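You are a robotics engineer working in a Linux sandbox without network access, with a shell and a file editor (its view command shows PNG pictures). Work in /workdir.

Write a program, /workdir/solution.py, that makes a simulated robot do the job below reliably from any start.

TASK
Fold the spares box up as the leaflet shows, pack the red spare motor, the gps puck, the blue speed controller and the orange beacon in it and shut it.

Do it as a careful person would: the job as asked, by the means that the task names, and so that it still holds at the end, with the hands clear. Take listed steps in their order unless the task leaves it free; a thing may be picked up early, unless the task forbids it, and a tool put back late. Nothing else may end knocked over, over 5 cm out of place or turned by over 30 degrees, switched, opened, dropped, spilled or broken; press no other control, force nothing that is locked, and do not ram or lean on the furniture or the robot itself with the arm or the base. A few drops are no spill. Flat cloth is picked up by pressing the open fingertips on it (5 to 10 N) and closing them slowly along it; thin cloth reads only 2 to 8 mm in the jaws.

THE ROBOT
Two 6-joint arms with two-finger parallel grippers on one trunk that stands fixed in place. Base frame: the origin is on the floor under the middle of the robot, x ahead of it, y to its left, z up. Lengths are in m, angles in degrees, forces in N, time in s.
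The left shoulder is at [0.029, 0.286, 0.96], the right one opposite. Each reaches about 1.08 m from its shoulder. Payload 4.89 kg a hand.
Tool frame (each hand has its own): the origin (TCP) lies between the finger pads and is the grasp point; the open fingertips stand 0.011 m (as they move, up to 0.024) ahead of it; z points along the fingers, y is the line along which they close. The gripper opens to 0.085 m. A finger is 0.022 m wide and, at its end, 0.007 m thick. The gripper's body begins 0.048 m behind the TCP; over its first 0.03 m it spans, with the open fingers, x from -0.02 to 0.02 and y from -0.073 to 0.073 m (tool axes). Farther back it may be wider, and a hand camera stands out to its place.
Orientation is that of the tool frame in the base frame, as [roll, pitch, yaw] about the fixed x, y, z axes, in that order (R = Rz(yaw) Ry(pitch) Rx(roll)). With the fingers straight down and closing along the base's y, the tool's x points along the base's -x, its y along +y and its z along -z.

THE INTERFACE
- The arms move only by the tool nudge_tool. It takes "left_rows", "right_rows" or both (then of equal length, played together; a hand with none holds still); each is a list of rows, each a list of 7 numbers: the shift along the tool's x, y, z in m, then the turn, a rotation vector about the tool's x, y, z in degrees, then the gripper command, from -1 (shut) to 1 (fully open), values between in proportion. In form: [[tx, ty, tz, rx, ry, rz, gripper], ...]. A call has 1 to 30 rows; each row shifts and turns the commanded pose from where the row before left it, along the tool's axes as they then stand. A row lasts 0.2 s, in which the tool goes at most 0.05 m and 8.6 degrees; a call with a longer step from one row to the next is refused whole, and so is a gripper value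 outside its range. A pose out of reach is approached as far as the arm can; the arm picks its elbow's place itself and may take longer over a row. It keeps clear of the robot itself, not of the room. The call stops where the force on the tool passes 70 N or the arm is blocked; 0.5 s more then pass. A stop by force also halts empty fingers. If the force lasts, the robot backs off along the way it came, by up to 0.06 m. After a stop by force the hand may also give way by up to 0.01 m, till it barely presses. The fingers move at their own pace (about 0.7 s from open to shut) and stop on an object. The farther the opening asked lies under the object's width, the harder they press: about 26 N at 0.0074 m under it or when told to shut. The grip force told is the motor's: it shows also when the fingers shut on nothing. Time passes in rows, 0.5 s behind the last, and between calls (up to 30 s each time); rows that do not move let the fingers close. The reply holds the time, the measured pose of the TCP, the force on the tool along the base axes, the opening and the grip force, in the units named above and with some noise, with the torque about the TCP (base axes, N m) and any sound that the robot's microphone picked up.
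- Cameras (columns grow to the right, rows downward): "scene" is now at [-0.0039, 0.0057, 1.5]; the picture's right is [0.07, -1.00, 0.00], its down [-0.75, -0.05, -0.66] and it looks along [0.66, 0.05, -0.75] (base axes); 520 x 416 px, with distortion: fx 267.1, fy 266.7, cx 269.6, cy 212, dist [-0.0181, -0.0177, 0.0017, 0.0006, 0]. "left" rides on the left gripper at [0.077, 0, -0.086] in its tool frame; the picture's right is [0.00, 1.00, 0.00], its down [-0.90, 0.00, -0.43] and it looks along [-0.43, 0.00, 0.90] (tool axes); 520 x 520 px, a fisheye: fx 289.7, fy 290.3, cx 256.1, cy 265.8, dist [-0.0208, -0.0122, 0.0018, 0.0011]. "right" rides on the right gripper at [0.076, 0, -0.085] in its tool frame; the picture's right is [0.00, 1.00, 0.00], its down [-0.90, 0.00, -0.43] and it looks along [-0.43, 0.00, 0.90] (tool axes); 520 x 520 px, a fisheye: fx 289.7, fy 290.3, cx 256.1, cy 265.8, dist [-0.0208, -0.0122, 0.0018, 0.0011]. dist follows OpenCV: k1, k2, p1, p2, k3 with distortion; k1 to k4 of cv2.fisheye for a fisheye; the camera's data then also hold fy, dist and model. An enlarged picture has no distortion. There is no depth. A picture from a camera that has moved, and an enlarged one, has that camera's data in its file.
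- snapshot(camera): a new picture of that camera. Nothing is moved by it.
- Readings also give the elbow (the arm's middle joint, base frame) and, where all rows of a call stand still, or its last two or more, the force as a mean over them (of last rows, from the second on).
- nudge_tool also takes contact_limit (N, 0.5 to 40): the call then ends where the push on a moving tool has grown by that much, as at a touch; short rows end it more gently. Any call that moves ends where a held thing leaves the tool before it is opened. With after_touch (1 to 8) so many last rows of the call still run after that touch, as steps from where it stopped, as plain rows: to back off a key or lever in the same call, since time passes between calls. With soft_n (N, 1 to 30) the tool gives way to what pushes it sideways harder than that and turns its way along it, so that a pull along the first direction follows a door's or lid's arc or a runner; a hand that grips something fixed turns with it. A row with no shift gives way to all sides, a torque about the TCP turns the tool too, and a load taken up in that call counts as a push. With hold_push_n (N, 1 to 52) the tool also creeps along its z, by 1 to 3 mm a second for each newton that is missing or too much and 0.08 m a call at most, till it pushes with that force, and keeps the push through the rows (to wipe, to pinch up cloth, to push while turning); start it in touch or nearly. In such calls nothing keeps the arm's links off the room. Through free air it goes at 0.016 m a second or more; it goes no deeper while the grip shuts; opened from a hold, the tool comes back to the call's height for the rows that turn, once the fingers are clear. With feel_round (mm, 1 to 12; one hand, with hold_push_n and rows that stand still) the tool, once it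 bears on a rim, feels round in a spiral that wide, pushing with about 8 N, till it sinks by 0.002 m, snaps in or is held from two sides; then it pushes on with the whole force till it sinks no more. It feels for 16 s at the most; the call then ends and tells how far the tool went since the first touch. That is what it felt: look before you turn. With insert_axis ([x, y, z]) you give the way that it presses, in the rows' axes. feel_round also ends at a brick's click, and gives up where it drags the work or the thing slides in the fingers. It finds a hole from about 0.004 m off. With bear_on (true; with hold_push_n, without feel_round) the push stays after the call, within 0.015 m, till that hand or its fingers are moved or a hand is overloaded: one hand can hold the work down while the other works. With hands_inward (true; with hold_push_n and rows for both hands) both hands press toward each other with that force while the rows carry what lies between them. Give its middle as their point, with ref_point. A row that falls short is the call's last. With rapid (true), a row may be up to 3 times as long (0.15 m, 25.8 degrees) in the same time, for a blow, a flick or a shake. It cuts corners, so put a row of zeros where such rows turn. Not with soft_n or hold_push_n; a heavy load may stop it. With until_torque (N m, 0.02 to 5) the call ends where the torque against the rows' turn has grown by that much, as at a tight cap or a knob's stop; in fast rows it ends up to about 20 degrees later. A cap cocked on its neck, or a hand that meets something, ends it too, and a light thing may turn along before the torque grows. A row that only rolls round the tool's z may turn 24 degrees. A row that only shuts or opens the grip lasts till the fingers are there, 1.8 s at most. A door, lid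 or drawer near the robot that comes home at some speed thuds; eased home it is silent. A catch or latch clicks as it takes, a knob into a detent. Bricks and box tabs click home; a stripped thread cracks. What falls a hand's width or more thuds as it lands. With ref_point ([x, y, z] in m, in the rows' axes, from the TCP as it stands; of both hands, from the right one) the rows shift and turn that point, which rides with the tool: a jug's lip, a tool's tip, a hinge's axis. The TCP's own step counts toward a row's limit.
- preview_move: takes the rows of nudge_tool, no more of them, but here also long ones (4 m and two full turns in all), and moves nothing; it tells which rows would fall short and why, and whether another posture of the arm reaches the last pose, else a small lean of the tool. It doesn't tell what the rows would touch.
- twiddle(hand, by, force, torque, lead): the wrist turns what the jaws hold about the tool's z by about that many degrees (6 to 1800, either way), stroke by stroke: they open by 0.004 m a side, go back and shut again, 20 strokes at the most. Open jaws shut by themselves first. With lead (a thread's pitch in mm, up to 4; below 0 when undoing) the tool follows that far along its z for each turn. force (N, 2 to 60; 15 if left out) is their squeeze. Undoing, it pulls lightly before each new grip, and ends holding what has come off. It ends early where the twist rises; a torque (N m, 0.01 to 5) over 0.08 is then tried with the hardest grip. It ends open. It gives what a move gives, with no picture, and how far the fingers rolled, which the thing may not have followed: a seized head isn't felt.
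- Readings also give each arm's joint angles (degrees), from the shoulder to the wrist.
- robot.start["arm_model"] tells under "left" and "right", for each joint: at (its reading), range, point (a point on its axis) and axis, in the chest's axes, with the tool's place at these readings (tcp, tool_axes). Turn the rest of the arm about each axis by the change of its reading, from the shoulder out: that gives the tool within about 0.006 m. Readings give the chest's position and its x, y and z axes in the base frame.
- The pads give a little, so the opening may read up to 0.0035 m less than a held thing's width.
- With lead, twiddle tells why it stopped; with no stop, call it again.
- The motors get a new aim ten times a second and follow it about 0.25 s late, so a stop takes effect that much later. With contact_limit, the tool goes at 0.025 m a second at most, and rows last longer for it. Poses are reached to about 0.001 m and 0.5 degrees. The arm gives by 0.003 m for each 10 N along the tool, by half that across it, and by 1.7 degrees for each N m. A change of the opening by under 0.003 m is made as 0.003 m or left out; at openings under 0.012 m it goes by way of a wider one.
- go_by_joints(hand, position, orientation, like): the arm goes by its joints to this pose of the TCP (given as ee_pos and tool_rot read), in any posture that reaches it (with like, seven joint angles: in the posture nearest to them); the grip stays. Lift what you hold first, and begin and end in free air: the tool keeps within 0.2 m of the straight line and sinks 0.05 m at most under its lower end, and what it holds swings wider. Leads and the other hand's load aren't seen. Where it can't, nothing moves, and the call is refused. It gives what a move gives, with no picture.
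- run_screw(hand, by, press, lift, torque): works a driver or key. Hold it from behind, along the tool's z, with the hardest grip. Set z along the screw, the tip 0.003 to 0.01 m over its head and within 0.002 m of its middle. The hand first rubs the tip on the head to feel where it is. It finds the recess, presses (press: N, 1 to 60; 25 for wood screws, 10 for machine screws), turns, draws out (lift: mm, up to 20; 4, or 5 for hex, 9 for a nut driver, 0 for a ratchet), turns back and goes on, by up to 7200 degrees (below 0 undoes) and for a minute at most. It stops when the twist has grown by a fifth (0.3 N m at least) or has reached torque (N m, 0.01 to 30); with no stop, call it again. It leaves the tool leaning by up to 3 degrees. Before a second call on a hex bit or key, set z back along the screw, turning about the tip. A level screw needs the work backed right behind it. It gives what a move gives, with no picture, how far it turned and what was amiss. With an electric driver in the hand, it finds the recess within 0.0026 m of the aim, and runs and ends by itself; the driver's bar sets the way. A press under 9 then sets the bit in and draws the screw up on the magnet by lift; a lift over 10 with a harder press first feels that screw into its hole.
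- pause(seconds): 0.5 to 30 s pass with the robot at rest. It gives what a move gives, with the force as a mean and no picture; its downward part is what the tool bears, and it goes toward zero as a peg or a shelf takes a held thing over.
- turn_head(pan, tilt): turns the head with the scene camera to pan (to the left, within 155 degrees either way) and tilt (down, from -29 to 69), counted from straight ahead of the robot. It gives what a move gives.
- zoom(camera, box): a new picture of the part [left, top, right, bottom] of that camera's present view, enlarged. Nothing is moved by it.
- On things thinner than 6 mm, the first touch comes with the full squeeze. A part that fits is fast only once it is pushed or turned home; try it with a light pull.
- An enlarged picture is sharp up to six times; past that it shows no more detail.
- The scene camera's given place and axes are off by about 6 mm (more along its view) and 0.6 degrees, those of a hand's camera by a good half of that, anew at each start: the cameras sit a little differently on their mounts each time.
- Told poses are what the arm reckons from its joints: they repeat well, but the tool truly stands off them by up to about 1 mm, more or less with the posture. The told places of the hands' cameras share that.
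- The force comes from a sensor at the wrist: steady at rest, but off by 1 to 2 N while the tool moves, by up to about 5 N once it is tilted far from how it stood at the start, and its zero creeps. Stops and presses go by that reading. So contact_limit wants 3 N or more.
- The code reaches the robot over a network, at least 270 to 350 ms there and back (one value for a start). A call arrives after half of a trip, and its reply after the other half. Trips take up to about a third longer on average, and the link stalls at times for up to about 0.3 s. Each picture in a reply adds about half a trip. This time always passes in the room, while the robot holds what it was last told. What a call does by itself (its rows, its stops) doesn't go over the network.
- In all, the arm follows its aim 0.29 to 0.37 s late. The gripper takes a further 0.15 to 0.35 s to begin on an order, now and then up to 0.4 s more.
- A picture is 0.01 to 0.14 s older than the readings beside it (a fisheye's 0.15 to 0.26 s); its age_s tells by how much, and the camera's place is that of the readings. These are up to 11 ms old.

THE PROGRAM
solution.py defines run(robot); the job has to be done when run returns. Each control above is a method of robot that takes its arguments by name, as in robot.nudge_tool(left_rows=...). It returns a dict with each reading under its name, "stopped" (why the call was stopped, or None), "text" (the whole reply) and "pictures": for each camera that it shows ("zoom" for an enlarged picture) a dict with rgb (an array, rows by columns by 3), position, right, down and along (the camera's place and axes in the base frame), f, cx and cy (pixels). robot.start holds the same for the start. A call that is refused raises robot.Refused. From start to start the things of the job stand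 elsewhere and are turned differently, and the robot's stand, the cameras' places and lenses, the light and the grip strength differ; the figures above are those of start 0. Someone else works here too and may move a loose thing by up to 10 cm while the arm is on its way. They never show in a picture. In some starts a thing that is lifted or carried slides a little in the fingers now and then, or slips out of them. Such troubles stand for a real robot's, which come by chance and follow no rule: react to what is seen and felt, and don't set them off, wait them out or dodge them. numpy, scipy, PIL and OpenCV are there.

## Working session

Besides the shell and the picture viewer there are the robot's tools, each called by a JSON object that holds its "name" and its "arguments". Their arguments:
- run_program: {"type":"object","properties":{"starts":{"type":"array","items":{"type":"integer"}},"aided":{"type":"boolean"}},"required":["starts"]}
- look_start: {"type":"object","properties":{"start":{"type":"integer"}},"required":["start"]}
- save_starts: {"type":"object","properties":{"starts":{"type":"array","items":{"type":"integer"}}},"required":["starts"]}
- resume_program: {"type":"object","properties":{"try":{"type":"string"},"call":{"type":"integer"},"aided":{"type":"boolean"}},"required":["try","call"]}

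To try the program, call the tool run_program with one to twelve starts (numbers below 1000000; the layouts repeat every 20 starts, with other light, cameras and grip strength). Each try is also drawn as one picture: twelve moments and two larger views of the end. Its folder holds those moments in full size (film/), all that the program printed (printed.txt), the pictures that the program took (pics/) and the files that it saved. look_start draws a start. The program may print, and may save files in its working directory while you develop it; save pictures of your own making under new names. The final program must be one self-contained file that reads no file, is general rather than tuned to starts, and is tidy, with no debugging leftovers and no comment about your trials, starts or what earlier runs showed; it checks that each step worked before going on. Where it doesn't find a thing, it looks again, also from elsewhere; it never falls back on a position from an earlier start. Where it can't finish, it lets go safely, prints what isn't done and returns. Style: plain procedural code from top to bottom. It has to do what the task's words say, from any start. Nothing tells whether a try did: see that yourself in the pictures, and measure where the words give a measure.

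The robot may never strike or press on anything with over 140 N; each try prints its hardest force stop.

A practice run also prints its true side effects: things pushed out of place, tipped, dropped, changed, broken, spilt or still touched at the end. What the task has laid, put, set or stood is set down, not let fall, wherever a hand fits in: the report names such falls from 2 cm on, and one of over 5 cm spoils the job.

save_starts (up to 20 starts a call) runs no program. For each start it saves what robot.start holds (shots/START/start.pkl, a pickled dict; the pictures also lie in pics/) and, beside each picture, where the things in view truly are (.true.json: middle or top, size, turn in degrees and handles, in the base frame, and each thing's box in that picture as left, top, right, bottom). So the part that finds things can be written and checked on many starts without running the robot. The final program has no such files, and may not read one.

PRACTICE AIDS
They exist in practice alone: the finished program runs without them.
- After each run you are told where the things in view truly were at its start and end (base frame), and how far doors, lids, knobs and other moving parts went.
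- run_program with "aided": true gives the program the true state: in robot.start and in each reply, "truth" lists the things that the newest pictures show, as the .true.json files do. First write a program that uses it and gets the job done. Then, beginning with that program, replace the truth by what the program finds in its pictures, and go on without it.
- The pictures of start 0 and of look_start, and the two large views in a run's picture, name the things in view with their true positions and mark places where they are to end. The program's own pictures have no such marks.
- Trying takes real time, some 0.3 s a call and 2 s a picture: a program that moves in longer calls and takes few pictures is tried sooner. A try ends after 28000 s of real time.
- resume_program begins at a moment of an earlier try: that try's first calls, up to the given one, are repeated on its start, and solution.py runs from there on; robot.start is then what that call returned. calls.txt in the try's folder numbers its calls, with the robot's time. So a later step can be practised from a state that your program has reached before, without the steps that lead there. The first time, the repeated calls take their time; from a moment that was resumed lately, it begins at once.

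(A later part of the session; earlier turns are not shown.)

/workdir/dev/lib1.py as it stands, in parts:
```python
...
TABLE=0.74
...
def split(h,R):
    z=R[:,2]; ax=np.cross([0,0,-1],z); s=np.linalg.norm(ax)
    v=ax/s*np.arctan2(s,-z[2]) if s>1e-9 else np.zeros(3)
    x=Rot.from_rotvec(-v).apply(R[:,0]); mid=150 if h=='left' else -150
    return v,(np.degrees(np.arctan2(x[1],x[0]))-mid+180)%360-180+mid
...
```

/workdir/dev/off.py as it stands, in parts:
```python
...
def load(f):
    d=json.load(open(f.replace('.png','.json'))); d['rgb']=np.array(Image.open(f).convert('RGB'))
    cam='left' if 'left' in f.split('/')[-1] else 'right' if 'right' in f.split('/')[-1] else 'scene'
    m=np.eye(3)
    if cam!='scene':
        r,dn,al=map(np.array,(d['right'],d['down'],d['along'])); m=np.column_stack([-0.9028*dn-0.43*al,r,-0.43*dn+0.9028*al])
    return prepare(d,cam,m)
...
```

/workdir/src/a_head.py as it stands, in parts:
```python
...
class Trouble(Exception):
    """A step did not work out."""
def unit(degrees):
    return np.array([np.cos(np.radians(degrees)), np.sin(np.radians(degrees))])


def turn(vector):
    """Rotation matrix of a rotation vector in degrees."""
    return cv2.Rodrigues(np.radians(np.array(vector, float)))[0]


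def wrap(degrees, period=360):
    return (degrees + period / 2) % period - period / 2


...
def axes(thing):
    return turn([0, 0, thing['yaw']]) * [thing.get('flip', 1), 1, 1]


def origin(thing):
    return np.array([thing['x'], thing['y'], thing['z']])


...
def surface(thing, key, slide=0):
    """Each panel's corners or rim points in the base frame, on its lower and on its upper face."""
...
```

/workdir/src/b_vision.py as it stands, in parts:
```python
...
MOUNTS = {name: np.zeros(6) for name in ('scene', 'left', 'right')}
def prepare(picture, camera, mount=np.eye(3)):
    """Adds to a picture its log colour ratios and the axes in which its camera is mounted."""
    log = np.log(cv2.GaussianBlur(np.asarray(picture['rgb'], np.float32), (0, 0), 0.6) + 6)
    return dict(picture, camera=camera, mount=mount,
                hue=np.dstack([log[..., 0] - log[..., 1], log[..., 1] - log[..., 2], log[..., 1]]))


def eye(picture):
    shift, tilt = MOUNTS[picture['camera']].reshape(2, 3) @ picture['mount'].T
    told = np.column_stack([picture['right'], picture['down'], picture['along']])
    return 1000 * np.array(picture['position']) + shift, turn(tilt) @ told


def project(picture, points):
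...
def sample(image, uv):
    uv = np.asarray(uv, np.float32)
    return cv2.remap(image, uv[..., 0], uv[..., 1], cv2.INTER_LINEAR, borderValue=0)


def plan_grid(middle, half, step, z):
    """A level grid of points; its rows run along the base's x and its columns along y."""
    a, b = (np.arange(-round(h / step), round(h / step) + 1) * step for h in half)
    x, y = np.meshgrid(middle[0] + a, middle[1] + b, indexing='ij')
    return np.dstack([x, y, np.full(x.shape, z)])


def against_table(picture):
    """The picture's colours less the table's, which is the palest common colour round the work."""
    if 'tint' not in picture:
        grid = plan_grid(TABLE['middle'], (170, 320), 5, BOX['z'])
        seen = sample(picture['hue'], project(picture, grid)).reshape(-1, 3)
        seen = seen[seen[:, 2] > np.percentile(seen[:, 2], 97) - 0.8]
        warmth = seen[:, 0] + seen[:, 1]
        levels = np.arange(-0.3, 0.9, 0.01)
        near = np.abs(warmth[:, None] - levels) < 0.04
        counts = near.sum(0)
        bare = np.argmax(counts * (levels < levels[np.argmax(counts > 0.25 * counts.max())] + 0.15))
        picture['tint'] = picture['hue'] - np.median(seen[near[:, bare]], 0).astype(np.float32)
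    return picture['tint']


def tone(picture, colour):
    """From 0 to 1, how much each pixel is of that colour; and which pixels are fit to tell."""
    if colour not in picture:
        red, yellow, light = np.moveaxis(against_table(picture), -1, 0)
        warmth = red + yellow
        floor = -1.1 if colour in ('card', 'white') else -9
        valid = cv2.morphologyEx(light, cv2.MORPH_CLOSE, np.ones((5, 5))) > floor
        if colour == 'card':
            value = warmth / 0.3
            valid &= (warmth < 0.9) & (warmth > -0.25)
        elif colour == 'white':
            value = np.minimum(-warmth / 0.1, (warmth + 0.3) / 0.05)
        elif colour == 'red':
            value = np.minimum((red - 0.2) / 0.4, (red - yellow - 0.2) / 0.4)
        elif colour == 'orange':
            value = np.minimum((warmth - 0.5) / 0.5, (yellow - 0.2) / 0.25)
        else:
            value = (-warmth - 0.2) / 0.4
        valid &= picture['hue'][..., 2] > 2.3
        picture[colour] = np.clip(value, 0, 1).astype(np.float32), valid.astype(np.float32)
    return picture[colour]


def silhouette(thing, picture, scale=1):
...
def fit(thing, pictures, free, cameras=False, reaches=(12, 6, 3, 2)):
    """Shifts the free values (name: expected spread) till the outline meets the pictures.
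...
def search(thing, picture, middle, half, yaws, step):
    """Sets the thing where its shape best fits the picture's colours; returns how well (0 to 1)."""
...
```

```bash
cd /workdir; for t in 018 030 031 032 033 034; do echo == $t; sed -n '/^def run/,$p' runs/${t}_start2/solution.py | cut -c1-220; done; grep -v ' L ' runs/031_start2/printed.txt | cut -c1-150 | head -20;  grep -v ' L ' runs/032_start2/printed.txt | cut -c1-150 | head -20; cut -c1-150 runs/034_start2/printed.txt | head -30
```

```text
== 018
def run(robot):
    init(robot); setbox(0.529,0.071,-176.2)
    side(1,'left','right')
    park(); truebox()
    side(-1,'right','left')
    park(); truebox()
    R=lean(90,15,90)
    travel('h',right=B([0,150,12],R,low(R),1)); hold('right',0,150,R,1,20)
    ear('left',1,-1,150,4); ear('left',-1,-1,150,4)
    release('right')
    R=lean(-90,15,-90)
    travel('h',left=B([0,-140,12],R,low(R),1)); hold('left',0,-140,R,1,20)
    ear('right',1,1,160,4); ear('right',-1,1,160,4)
    release('left')
    park(); truebox()
== 030
def run(robot):
    init(robot); setbox(0.5329,0.0769,-176.2)
    L=lambda s:look(s,size=0.22,at=(0,130,60))
    at=back('right','left')
    move('more',right=at(100,200,0,15),still=3); L('100')
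    move('back',right=[at(t,200,0,l) for t,l in ((80,20),(60,35),(45,40))]+[at(40,260,0,30)],still=2); L('rest')
    R=lean(0,0,90)
    on=lambda t,r=160:B([0,76.6+r*np.cos(np.radians(t)),3+r*np.sin(np.radians(t))],R,(11,0,0))
    move('over',right=[B([0,290,230],R),B([0,170,230],R),on(62),on(50),on(35),on(20),on(10),on(5),on(0)],step=0.02,still=3); L('flat')
    move('up',right=[on(10),on(30),on(50),on(62)],step=0.02,still=3); L('short')
    move('down',right=[on(50),on(35),on(20),on(10),on(5),on(0)],step=0.02,still=3)
    S['r']=robot.pause(seconds=15)
    move('up',right=[on(10),on(30),on(50),on(62)],step=0.02,still=3); L('long')
== 031
def run(robot):
    init(robot); setbox(0.5329,0.0769,-176.2)
    L=lambda s:look(s,size=0.25,at=(0,100,60))
    at,r=back('left','right')
    S['r']=robot.pause(seconds=4); S['n']+=1
    move('down',left=[at(t,r) for t in (82,75,68,60,54)],still=2); L('54')
    move('off',left=[at(54,r+10),at(54,r+40)],still=2); L('off')
    release('right'); L('free')
    park(); L('park')
== 032
def run(robot):
    init(robot); setbox(0.5342,0.0773,-176.2)
    r=look('pose'); T={t['name']:t for t in r['truth']}
    for k in T:
        if 'pivot' in T[k]: print(k,np.round(1000*BOX['R'].T@(np.array(T[k]['pivot'])-BOX['p']),1))
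    wings()
    park(); look('park',at=(0,150,30))
== 033
def run(robot):
    init(robot); setbox(0.5345,0.0770,-176.2)
    L=lambda s:look(s,size=0.22,at=(0,40,70))
    flap('right','left',170)
    travel('park',H=0.18,left=B([0,-300,200],lean(0,0,-90)))
    lower('right',100)
    park(); truebox(L('lowered'))
    Rh=lean(-90,20,-90)
    travel('go',H=0.24,left=B([0,-83,62],Rh),right=B([0,290,70],lean(90,30,90)))
    move('',quiet=True,left=B([0,-83,44],Rh),step=0.002,contact_limit=4); bear('left',14)
    move('up',right=[lidpose(b,0,110,t) for b,t in ((25,30),(35,30),(45,30),(55,28),(65,22),(75,16),(85,12),(90,10))],step=0.025,still=1); L('b90')
    for a in (((8,108),(16,106),(24,104),(32,104)),((39,105),(46,107)),((53,109),(60,111)),((67,113),(74,115)),((79,116),(84,117)),((87,118),(90,118))):
        move('lid',right=[lidpose(90,l,r,10) if l<80 else lidpose(90,l-(l-78)/5,r,10) for l,r in a],step=0.02,still=3); L('l%d'%a[-1][0])
    move('press',right=rel('right',[0,0,-3]),still=3); L('press')
    move('off',right=[rel('right',[0,0,z]) for z in (4,8,14,22,40,70,110)],still=3); L('off')
    release('left'); park(); L('end')
== 034
def run(robot):
    init(robot); setbox(0.5345,0.0770,-176.2)
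    L=lambda s:look(s,size=0.22,at=(0,40,70))
    flap('right','left',100)
    travel('park',H=0.18,left=B([0,-300,200],lean(0,0,-90)))
    lower('right',58)
    park(); truebox(L('lowered'))
    shut('left','right')
    park(); L('end')
    robot.pause(seconds=20); L('end')
[1] go |l 1.9,-100.7,6.4 e 1.9,-1.4,0.3 F 0.0,0.4,0.9 w0 |r 0.0,99.5,20.8 e 0.0,-0.0,-0.3 F 0.6,-0.4,0.3 w0
[4] bear |r -0.4,99.4,9.4 e -0.4,2.7,7.3 F 6.9,5.2,27.7 w0
[6] edge |l 1.9,-89.6,7.0 e 1.9,-1.3,0.9 F -0.4,-0.3,0.1 w0
[7] push_to |l 2.3,-88.9,7.3 e 2.3,-3.4,1.2 F -1.2,-7.8,-0.2 w0
[8] push_to |l 2.1,-88.8,7.0 e 2.1,-4.2,0.9 F 1.3,-10.3,1.5 w0
[9] lift |l 2.2,-77.5,58.3 e 2.1,-4.0,0.9 F 2.2,-9.5,2.9 w0
[12] lift |l 2.1,-28.2,123.2 e 1.9,-2.1,3.5 F 2.1,-7.5,7.7 w0
[14] lift |l 2.1,29.0,151.3 e 2.1,-1.3,4.1 F 1.1,-3.2,8.7 w0
[16] lift |l 1.8,66.9,155.8 e 1.7,0.1,4.1 F 0.1,-0.8,9.5 w0
[19] down |l 2.0,-19.6,129.8 e 2.0,-2.0,3.9 F 0.5,-5.8,8.7 w0
[21] off |l 2.2,-41.7,158.7 e 2.1,-0.7,0.4 F -0.0,-0.5,0.1 w0
[26] park |l 1.2,-300.0,201.8 e 1.1,0.2,1.8 F -0.3,0.1,-0.1 w0 |r 0.6,330.4,200.0 e 0.7,0.5,-0.0 F 0.2,-0.6,-0.4 w0
spares box lid flap [ -0.  267.9   1. ]
spares box lid [  0.5 125.5   2. ]
spares box right lid wing [ 87.4 196.9   2. ]
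spares box left lid wing [-87.  196.5   2. ]
spares box front wall [  0.4 -42.8  97. ]
spares box inner wall [  0.7  -7.8 132. ]
spares box right front ear [ 92.8 -24.9 115. ]
spares box wall top [  0.4 -12.8 136. ]
spares box back wall [ 0.3 76.5  1. ]
spares box right back ear [92.3 89.4 23. ]
[3] go |l 57.0,204.1,17.5 e 1.6,-1.0,-0.0 F 0.8,-0.1,0.1 w55 |r -145.2,211.1,7.0 e 0.8,-0.0,-1.0 F 0.8,-0.6,-0.3 w0
[6] bear |l 55.2,205.1,5.8 e 3.2,0.2,9.4 F 10.8,-4.8,37.4 w62
[8] table |r -145.8,211.5,0.1 e 0.9,0.4,-0.1 F -1.1,0.2,1.6 w0 STOP touch
[9] edge |r -138.7,210.9,0.3 e -1.5,-0.2,0.2 F -9.0,0.2,0.7 w0
[10] push_to |r -138.7,211.0,0.7 e -2.6,-0.1,0.6 F -12.6,-2.1,0.1 w0
[11] lift |r -126.7,211.1,30.0 e -2.2,0.0,2.7 F -10.6,0.8,4.1 w0
[13] over |r -65.9,211.5,8.6 e 0.6,0.4,1.1 F -1.5,-1.1,3.4 w0
[15] held |r -65.5,211.6,8.5 e 1.0,0.5,1.0 F -1.6,-0.8,3.2 w0
[20] go |l 145.8,211.7,7.9 e -0.2,0.7,-0.1 F 0.1,1.0,1.0 w0 |r -22.8,205.9,18.7 e 1.1,0.7,0.3 F -0.5,1.2,0.9 w55
[23] bear |r -22.4,205.4,7.6 e -2.0,0.2,9.9 F 1.4,0.9,40.3 w59
[1] go |l -0.5,150.3,13.6 e -0.6,-0.6,-0.4 F -0.1,0.0,1.4 w56 |r 0.3,327.4,8.7 e 0.2,0.3,0.7 F 0.1,-0.5,0.2 w0
[4] bear |l -2.0,150.8,2.3 e -2.2,-1.2,11.5 F 4.2,-7.8,38.9 w61
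[6] table |r 0.7,328.4,-0.1 e 0.7,0.5,0.0 F 0.6,0.9,2.0 w0 STOP touch
[7] edge |r 0.7,320.4,0.2 e 0.6,2.2,0.3 F -0.7,6.6,1.4 w0
[8] push_to |r 0.8,320.4,0.2 e 0.7,4.0,0.3 F -0.7,10.9,1.6 w0
[9] push_to |r 0.8,320.4,0.3 e 0.7,4.5,0.4 F -0.5,14.2,1.6 w0
[10] lift |r 0.1,309.0,27.7 e 0.1,4.2,2.1 F 0.2,11.9,4.8 w0
[12] L 46: sides 89/89 be 89/89 front ?/88/91 back 39/0/46 wings 102/100 box 536,60,790 y-176 t39
[13] over |r 0.7,276.9,32.4 e 0.6,1.0,-0.2 F 0.7,4.5,1.8 w0
[14] L 100: sides 89/89 be 89/89 front ?/88/91 back 39/0/97 wings 102/100 box 536,60,790 y-176 t39
[15] held |r 0.6,276.7,32.3 e 0.5,0.8,-0.3 F 0.6,4.1,1.6 w0
[17] L rest: sides 89/89 be 89/89 front ?/88/91 back 39/0/56 wings 102/100 box 536,60,790 y-176 t39
[20] park |l 0.6,-300.3,199.6 e 0.7,-0.3,-0.4 F -0.2,0.6,0.5 w0
[21] go |r 0.2,295.2,43.5 e 0.2,0.0,-0.4 F -0.2,0.6,0.2 w28
[22] in |r -0.1,278.8,14.8 e -0.1,1.0,-1.0 F -0.2,-0.2,0.4 w28
[23] pinch |r -0.1,278.3,15.3 e -0.1,0.5,-0.5 F 0.1,-0.1,0.9 w3
[24] raise |r -0.2,260.9,83.6 e -0.2,0.2,-0.2 F -0.3,-0.0,-0.2 w3
[25] L 20: sides 89/89 be 89/89 front 89/88/? back 35/-0/58 wings 102/100 box 537,74,761 y-177 t15
[26] raise |r -0.9,232.9,128.4 e -0.9,-0.3,-0.3 F -0.2,1.0,-0.5 w3
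[27] L 35: sides 89/89 be 89/89 front 89/88/? back 36/-1/58 wings 102/100 box 537,77,742 y-176 t0
[28] raise |r -0.3,200.5,159.6 e -0.4,-0.0,-1.0 F 0.3,1.3,-0.5 w3
[29] L 48: sides 89/89 be 89/89 front 89/88/91 back 47/1/58 wings 102/100 box 536,77,742 y-177 t0
[30] open |r -0.3,200.5,159.9 e -0.3,-0.0,-0.7 F 0.0,1.3,-0.4 w28
[31] out |r -1.2,185.9,210.7 e -1.2,0.0,-0.8 F -0.1,0.9,-0.5 w28
[32] park |l 0.4,-300.2,199.5 e 0.4,-0.1,-0.5 F 0.4,0.1,0.4 w0 |r -1.0,330.0,199.7 e -1.1,-0.1,-0.3 F -0.1,0.3,-0.0 w0
[33] L lowered: be 89/89 front 89/88/91 back 41/0/56 wings 102/100 box 536,77,741 y-176 t0
box 0.5363 0.0773 -176.63 3
[34] go |l 0.1,-83.4,60.8 e 0.1,-0.4,-1.2 F 0.2,0.9,1.4 w0 |r -0.4,290.1,69.4 e -0.4,-0.0,-0.5 F 0.1,0.2,0.2 w0
[36] bear |l -0.0,-83.5,48.6 e -0.1,-0.6,-0.4 F 2.7,-0.5,12.0 w0
[37] up |r -1.6,32.2,102.9 e -1.6,0.2,-2.3 F -0.0,2.3,1.2 w0
```

```bash
cd /workdir; cat > src/c_motion.py <<'EOF'
# ---------------------------------------------------------------- moving the hands

# A pose is (place of the TCP, rotation of the tool, opening). AIM holds each hand's commanded pose.
LINK = {'robot': None, 'reply': None, 'heard': ''}
AIM = {}


def call(control, **arguments):
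    robot = LINK['robot']
    try:
        reply = getattr(robot, control)(**arguments)
    except robot.Refused as refusal:
        raise Trouble(f'{control} was refused: {refusal}')
    if 'left_ee_pos' in reply:
        LINK['reply'] = reply
    LINK['heard'] += ''.join(line for line in reply['text'].splitlines() if line.startswith('heard'))
    return reply


def measured(hand):
    reply = LINK['reply']
    return (1000 * np.array(reply[hand + '_ee_pos'], float),
            Rotation.from_euler('xyz', reply[hand + '_tool_rot'], degrees=True).as_matrix())


def opening(hand):
    return 1000 * LINK['reply'][hand + '_gripper_width']


def force(hand):
    """The force on a hand, in the box's axes."""
    reply = LINK['reply']
    return np.array(reply.get(hand + '_mean force', reply[hand + '_contact_force']), float) @ axes(BOX)


def finger_length(width):
    """How far the fingertips stand ahead of the TCP at that opening."""
    return np.sqrt(57.1 ** 2 - (width / 2 - 5.5) ** 2) - 33


def upright(camera):
    """Fingers straight down, with the camera toward that azimuth."""
    c, s = unit(camera)
    return np.array([[c, s, 0], [s, -c, 0], [0, 0, -1.0]])


def leaning(toward, tilt, camera):
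    """Like upright, with the gripper's body leaning toward an azimuth."""
    return turn([*(tilt * unit(toward + 90)), 0]) @ upright(camera)


def on_table(x, y, height, camera, width):
    """The upright pose whose fingertips are that high over a place of the table."""
    return np.array([x, y, BOX['z'] + height + finger_length(width)]), upright(camera), width


def at(point, R, spot=(0, 0, 0), width=SHUT):
    """The pose that puts a spot of the fingertips (tool axes, from their middle) on a box-frame point."""
    tcp = np.array(point, float) - R @ (np.array(spot, float) + [0, 0, finger_length(width)])
    return origin(BOX) + axes(BOX) @ tcp, axes(BOX) @ R * [1, BOX['flip'], 1], width


def shifted(hand, by, width=None):
    place, R, now = AIM[hand]
    return place + axes(BOX) @ np.array(by, float), R, now if width is None else width


def tip_height(hand):
    place, R = measured(hand)
    return place[2] + R[2, 2] * finger_length(AIM[hand][2]) - BOX['z']


def between(a, b, t):
    return a[0] + (b[0] - a[0]) * t, a[1] @ turn(t * twist(a, b)), b[2]


def twist(a, b):
    return Rotation.from_matrix(a[1].T @ b[1]).as_rotvec(degrees=True)


def rows(start, path):
    return [[*(a[1].T @ (b[0] - a[0]) / 1000).tolist(), *twist(a, b).tolist(), float(2 * b[2] / OPEN - 1)]
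            for a, b in zip([start] + path, path)]


def nearest_on(path, place):
    poses = [between(a, b, np.clip((place - a[0]) @ (b[0] - a[0]) / max(np.sum((b[0] - a[0]) ** 2), 1e-9), 0, 1))
             for a, b in zip(path, path[1:])]
    return min(poses, key=lambda pose: np.linalg.norm(pose[0] - place))


def move(ways, step=40.0, angle=8.0, still=0, **options):
    """Moves hands together, each to a pose or through a list of poses. True if a touch ended it."""
    ways = {hand: [way] if isinstance(way, tuple) else way for hand, way in ways.items()}
    paths, last = {hand: [] for hand in ways}, {hand: AIM[hand] for hand in ways}
    for k in range(max(map(len, ways.values()))):
        goals = {hand: way[min(k, len(way) - 1)] for hand, way in ways.items()}
        n = max(1, int(np.ceil(max(max(np.linalg.norm(goals[h][0] - last[h][0]) / step,
                                       np.linalg.norm(twist(last[h], goals[h])) / angle) for h in ways) - 1e-6)))
        for hand in ways:
            paths[hand] += [between(last[hand], goals[hand], i / n) for i in range(1, n + 1)]
        last = goals
    paths = {hand: path + path[-1:] * still for hand, path in paths.items()}
    for first in range(0, len(next(iter(paths.values()))), 30):
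        parts = {hand: path[first:first + 30] for hand, path in paths.items()}
        reply = call('nudge_tool', **{hand + '_rows': rows(AIM[hand], parts[hand]) for hand in ways}, **options)
        if reply['stopped'] and 'as was asked' in reply['stopped']:
            for hand in ways:
                AIM[hand] = nearest_on([AIM[hand]] + parts[hand], measured(hand)[0])
            return True
        if reply['stopped'] or 'out of reach' in reply['text']:
            for hand in HANDS:
                AIM[hand] = (*measured(hand), opening(hand) if opening(hand) > 2 else SHUT)
            raise Trouble(reply['stopped'] or 'a pose was out of reach')
        AIM.update({hand: parts[hand][-1] for hand in ways})
    return False


def rest(hand, rows_long=3):
    move({hand: AIM[hand]}, still=rows_long - 1)


def lean_and_roll(hand, R):
    """Splits an orientation into its lean and its camera's azimuth, counted within the wrist's range."""
    axis = np.cross([0, 0, -1], R[:, 2])
    lean = axis * np.degrees(np.arctan2(np.linalg.norm(axis), -R[2, 2])) / max(np.linalg.norm(axis), 1e-9)
    x = turn(-lean) @ R[:, 0]
    middle = 155 if hand == 'left' else -155
    return np.array([*lean, middle + wrap(np.degrees(np.arctan2(x[1], x[0])) - middle)])


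def swing(hand, a, b):
    """The way from one pose to another that keeps the wrist off its limit."""
    start, end = lean_and_roll(hand, a[1]), lean_and_roll(hand, b[1])
    n = int(max(np.linalg.norm(b[0] - a[0]) / 48, np.linalg.norm(end - start) / 8.3)) + 1
    way = []
    for t in np.arange(1, n + 1) / n:
        v = start + (end - start) * t
        way.append((a[0] + (b[0] - a[0]) * t, turn(v[:3]) @ upright(v[3]), b[2]))
    return way


def raised(pose, height):
    return np.array([*pose[0][:2], max(pose[0][2], BOX['z'] + height)]), pose[1], pose[2]


def travel(goals, height, still=0):
    """Takes hands up to that height of the TCP, across, and down to their goals."""
    ups = {hand: raised(AIM[hand], height) for hand in goals}
    across = {hand: swing(hand, ups[hand], raised(goal, height)) for hand, goal in goals.items()}
    n = max(map(len, across.values()))
    move({hand: [ups[hand]] + way + way[-1:] * (n - len(way)) + [goals[hand]] for hand, way in across.items()},
         step=49, angle=8.5, still=still)


def take_stock():
    """In free air: forgets what presses and stops have done to the commanded poses."""
    for hand in HANDS:
        AIM[hand] = (*measured(hand), AIM[hand][2])


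def low_edge(R):
    """The lowest spot of leaning fingertips."""
    return -11 * np.sign(round(R[2, 0], 3)), 0, 0


def hold_down(hand, newtons):
    """Lowers a hand that hovers just over the card, and leaves it bearing on it."""
    if not move({hand: shifted(hand, (0, 0, -17))}, step=2, contact_limit=4):
        raise Trouble('the holding hand met nothing')
    fingers = AIM[hand][1][:, 2] @ axes(BOX)
    push = np.array([0, 0, -0.8 * newtons])
    move({hand: shifted(hand, 0.2 * push + 0.23 * (push @ fingers) * fingers)}, step=4)
    move({hand: AIM[hand]}, still=3, hold_push_n=newtons, bear_on=True, insert_axis=(-AIM[hand][1][2]).tolist())


def touch_down(hand, depth):
    """Lowers a hand till it touches, by that much at most; returns the fingertips' height."""
    if not move({hand: shifted(hand, (0, 0, -depth))}, step=2, contact_limit=3):
        raise Trouble('the fingers met nothing below them')
    return tip_height(hand)


def push_until(hand, direction, newtons, zero):
    """Shifts a hand that way till it pushes so hard; returns how far it went."""
    total = 0
    for _ in range(6):
        missing = newtons + (force(hand) - zero) @ direction
        if abs(missing) < 2:
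            return total
        shift = np.clip(missing / 3.3, -3, 3)
        move({hand: shifted(hand, shift * np.array(direction))}, still=3)
        total += shift
    raise Trouble('the card did not stand against the finger')


EOF
cat > src/d_look.py <<'EOF'
# ---------------------------------------------------------------- keeping track of the box

ROLE = {}       # which hand works at the box's 'front' and which at its 'rear'
PLACE = {'x': 10, 'y': 10, 'yaw': 3}


def head_picture(middle, half):
    """An enlarged picture of the head camera that spans about twice half round that point."""
    whole = LINK['scene']
    u, v = project(whole, np.array(middle, float))
    w = half * whole['f'] / np.linalg.norm(middle - eye(whole)[0])
    high, wide = whole['hue'].shape[:2]
    box = [max(0, u - w), max(0, v - 0.8 * w), min(wide, u + w), min(high, v + 0.8 * w)]
    picture = prepare(call('zoom', camera='scene', box=[float(b) for b in box])['pictures']['zoom'], 'scene')
    if 'colour' in TABLE:
        picture['table'] = TABLE['colour']
    return picture


def hand_picture(hand):
    return prepare(call('snapshot', camera=hand)['pictures'][hand], hand, measured(hand)[1])


def box_picture():
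    return head_picture(origin(BOX) + axes(BOX) @ [0, 65, 30], 320)


def table_picture():
    return head_picture(np.array([*TABLE['middle'], BOX['z']]), 490)


def locate(pictures):
    """Brings the box's place up to date, searching more widely if it is not where it was."""
    before = dict(BOX)
    if fit(BOX, pictures, PLACE)[1] > 0.55:
        return
    for picture in (pictures[0], None):
        BOX.update(before)
        picture = picture or table_picture()
        search(BOX, picture, origin(BOX), (150, 150), BOX['yaw'] + np.arange(-45, 46, 3), 4)
        if fit(BOX, [picture], PLACE)[1] > 0.4:
            return
    BOX.update(before)
    raise Trouble('the box is not to be seen')


def sweep(name, angles, pictures):
    """Sets a panel to the angle that suits the pictures best; if many do, to the one nearest its own."""
    expected, scores = BOX[name], []
    for angle in angles:
        BOX[name], score = float(angle), -0.15 * abs(angle - expected)
        for picture in pictures:
            value, valid = tone(picture, 'card')
            score += np.sum(silhouette(BOX, picture) * valid * (2 * value - 1))
        scores.append(score)
    BOX[name] = float(angles[np.argmax(scores)])


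def box_height():
    return max(points[..., 2].max() for points in surface(BOX, 'corners')) - BOX['z']


def stand_back(height):
    """Lifts both hands off the work, to where their cameras see the box from above."""
    travel({ROLE['front']: at((0, -40, height), upright(-90)), ROLE['rear']: at((0, 190, height), upright(90))},
           height + 24, still=2)
    take_stock()


def survey(names, height=185):
    """Looks from three sides; measures the box's place and the angles of the named panels."""
    stand_back(height)
    pictures = [box_picture()] + [hand_picture(hand) for hand in HANDS]
    locate(pictures)
    for name in names:
        sweep(name, np.arange(0, 131, 4), pictures)
    return fit(BOX, pictures, {**PLACE, **{name: 4 for name in names}}, reaches=(5, 3, 2))[1]


def approach(goals, height):
    """Travels to poses at the box, and makes sure on the way that it has not been moved."""
    travel({hand: raised(goal, height) for hand, goal in goals.items()}, height)
    before = dict(BOX)
    locate([box_picture()])
    if np.linalg.norm(origin(BOX) - origin(before)) > 4 or abs(BOX['yaw'] - before['yaw']) > 2:
        raise Trouble('the box has been moved')
    BOX.update(before)
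    move(goals, step=30)


def find_everything():
    """Finds the flat box and its table, turning the head if need be."""
    travel({'left': on_table(450, 400, 240, 180, SHUT), 'right': on_table(450, -400, 240, 180, SHUT)}, 260)
    for pan in (0, 30, -30):
        call('turn_head', pan=pan, tilt=50)
        LINK['scene'] = prepare(call('snapshot', camera='scene')['pictures']['scene'], 'scene')
        TABLE['middle'] = 560 * unit(pan)
        picture = table_picture()
        BOX.update(x=TABLE['middle'][0], y=TABLE['middle'][1], yaw=0.0)
        search(BOX, picture, TABLE['middle'], (250, 300), np.arange(0, 360, 5), 6)
        if fit(BOX, [picture], {**PLACE, 'z': 20}, reaches=(20, 12, 8, 5, 4))[1] > 0.6:
            break
    else:
        raise Trouble('the flat box is not to be seen')
    TABLE['colour'] = picture['table']
    if axes(BOX)[1, 1] > 0:
        BOX['flip'] = -1
        ROLE.update(front='right', rear='left')
    else:
        ROLE.update(front='left', rear='right')


def feel_table():
    """Measures the table's height by a touch on the flat box."""
    hand = ROLE['front']
    travel({hand: at((0, 0, 40), upright(0))}, 150)
    locate([box_picture()])
    move({hand: at((0, 0, 30), upright(0))})
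    BOX['z'] += touch_down(hand, 60) - BOX['height']
    for spare in SPARES:
        spare['z'] = BOX['z']


def calibrate():
    """Learns how the three cameras sit, from views of the flat box with the hands turned two ways."""
    travel({ROLE['front']: at((-30, -65, 180), upright(0)), ROLE['rear']: at((-30, 195, 180), upright(0))},
           200, still=3)
    pictures = [hand_picture(hand) for hand in HANDS]
    stand_back(185)
    pictures += [hand_picture(hand) for hand in HANDS] + [box_picture()]
    search(BOX, pictures[0], origin(BOX), (40, 40), [BOX['yaw']], 3)
    if fit(BOX, pictures, PLACE, cameras=True, reaches=(20, 14, 8, 5, 3, 2, 2))[1] < 0.7:
        for mount in MOUNTS.values():
            mount[:] = 0
        raise Trouble('the views of the box do not agree')


EOF
python3 - <<'EOF'
s=open('/workdir/src/b_vision.py').read()
a=s.index("def against_table"); b=s.index("def tone")
s=s[:a]+'''def against_table(picture):
    """The picture's colours less the table's, which is the least brown of the common colours there."""
    if 'table' not in picture:
        grid = plan_grid(TABLE['middle'], (170, 320), 5, BOX['z'])
        seen = sample(picture['hue'], project(picture, grid)).reshape(-1, 3)
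        seen = seen[seen[:, 2] > np.percentile(seen[:, 2], 97) - 0.8]
        levels = np.arange(-0.3, 0.9, 0.01)
        near = np.abs((seen[:, 0] + seen[:, 1])[:, None] - levels) < 0.04
        counts = near.sum(0)
        bare = np.argmax(counts * (levels < levels[np.argmax(counts > 0.25 * counts.max())] + 0.15))
        picture['table'] = np.median(seen[near[:, bare]], 0).astype(np.float32)
    return picture['hue'] - picture['table']


'''+s[b:]
open('/workdir/src/b_vision.py','w').write(s)
EOF
python3 - <<'EOF'
exec(open('/workdir/dev/off.py').read())
TABLE['middle']=(560,0)
for s in (0,7,9,10):
    F=sorted(glob.glob(f'/workdir/runs/037_start{s}/pics/*.png'))
    out=[]
    for f in F[3:12]:
        p=load(f); against_table(p); out.append(f.split('_')[-1][:2]+str(p['table']))
    print(s,*out)
EOF
```

```text
0 sc[0.07 0.14 5.3 ] zo[0.07 0.14 5.27] zo[0.07 0.14 5.27] le[0.04 0.14 5.35] ri[0.14 0.17 5.4 ] le[0.04 0.14 5.26] ri[0.14 0.17 5.39] sc[0.08 0.14 5.27] sc[0.08 0.14 5.27]
7 sc[0.01 0.01 4.95] zo[0.01 0.02 4.87] zo[0.01 0.02 4.87] le[-0.02  0.03  5.07] ri[0.03 0.05 5.17] le[-0.02  0.03  5.18] ri[0.03 0.05 5.01] sc[0.01 0.01 4.94] sc[0.01 0.01 4.92]
9 sc[0.07 0.1  5.05] zo[0.07 0.1  4.97] zo[0.07 0.1  4.96] le[0.02 0.07 5.08] ri[0.03 0.08 5.08] le[0.02 0.06 5.07] ri[0.03 0.08 5.06] sc[0.07 0.1  4.97] sc[0.07 0.1  4.98]
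10 sc[0.03 0.11 5.31] zo[0.03 0.11 5.23] zo[0.03 0.11 5.25] le[0.02 0.12 5.4 ] ri[0.07 0.16 5.23] le[0.01 0.12 5.34] ri[0.07 0.16 5.31] sc[0.03 0.11 5.18] sc[0.03 0.11 5.24]
```

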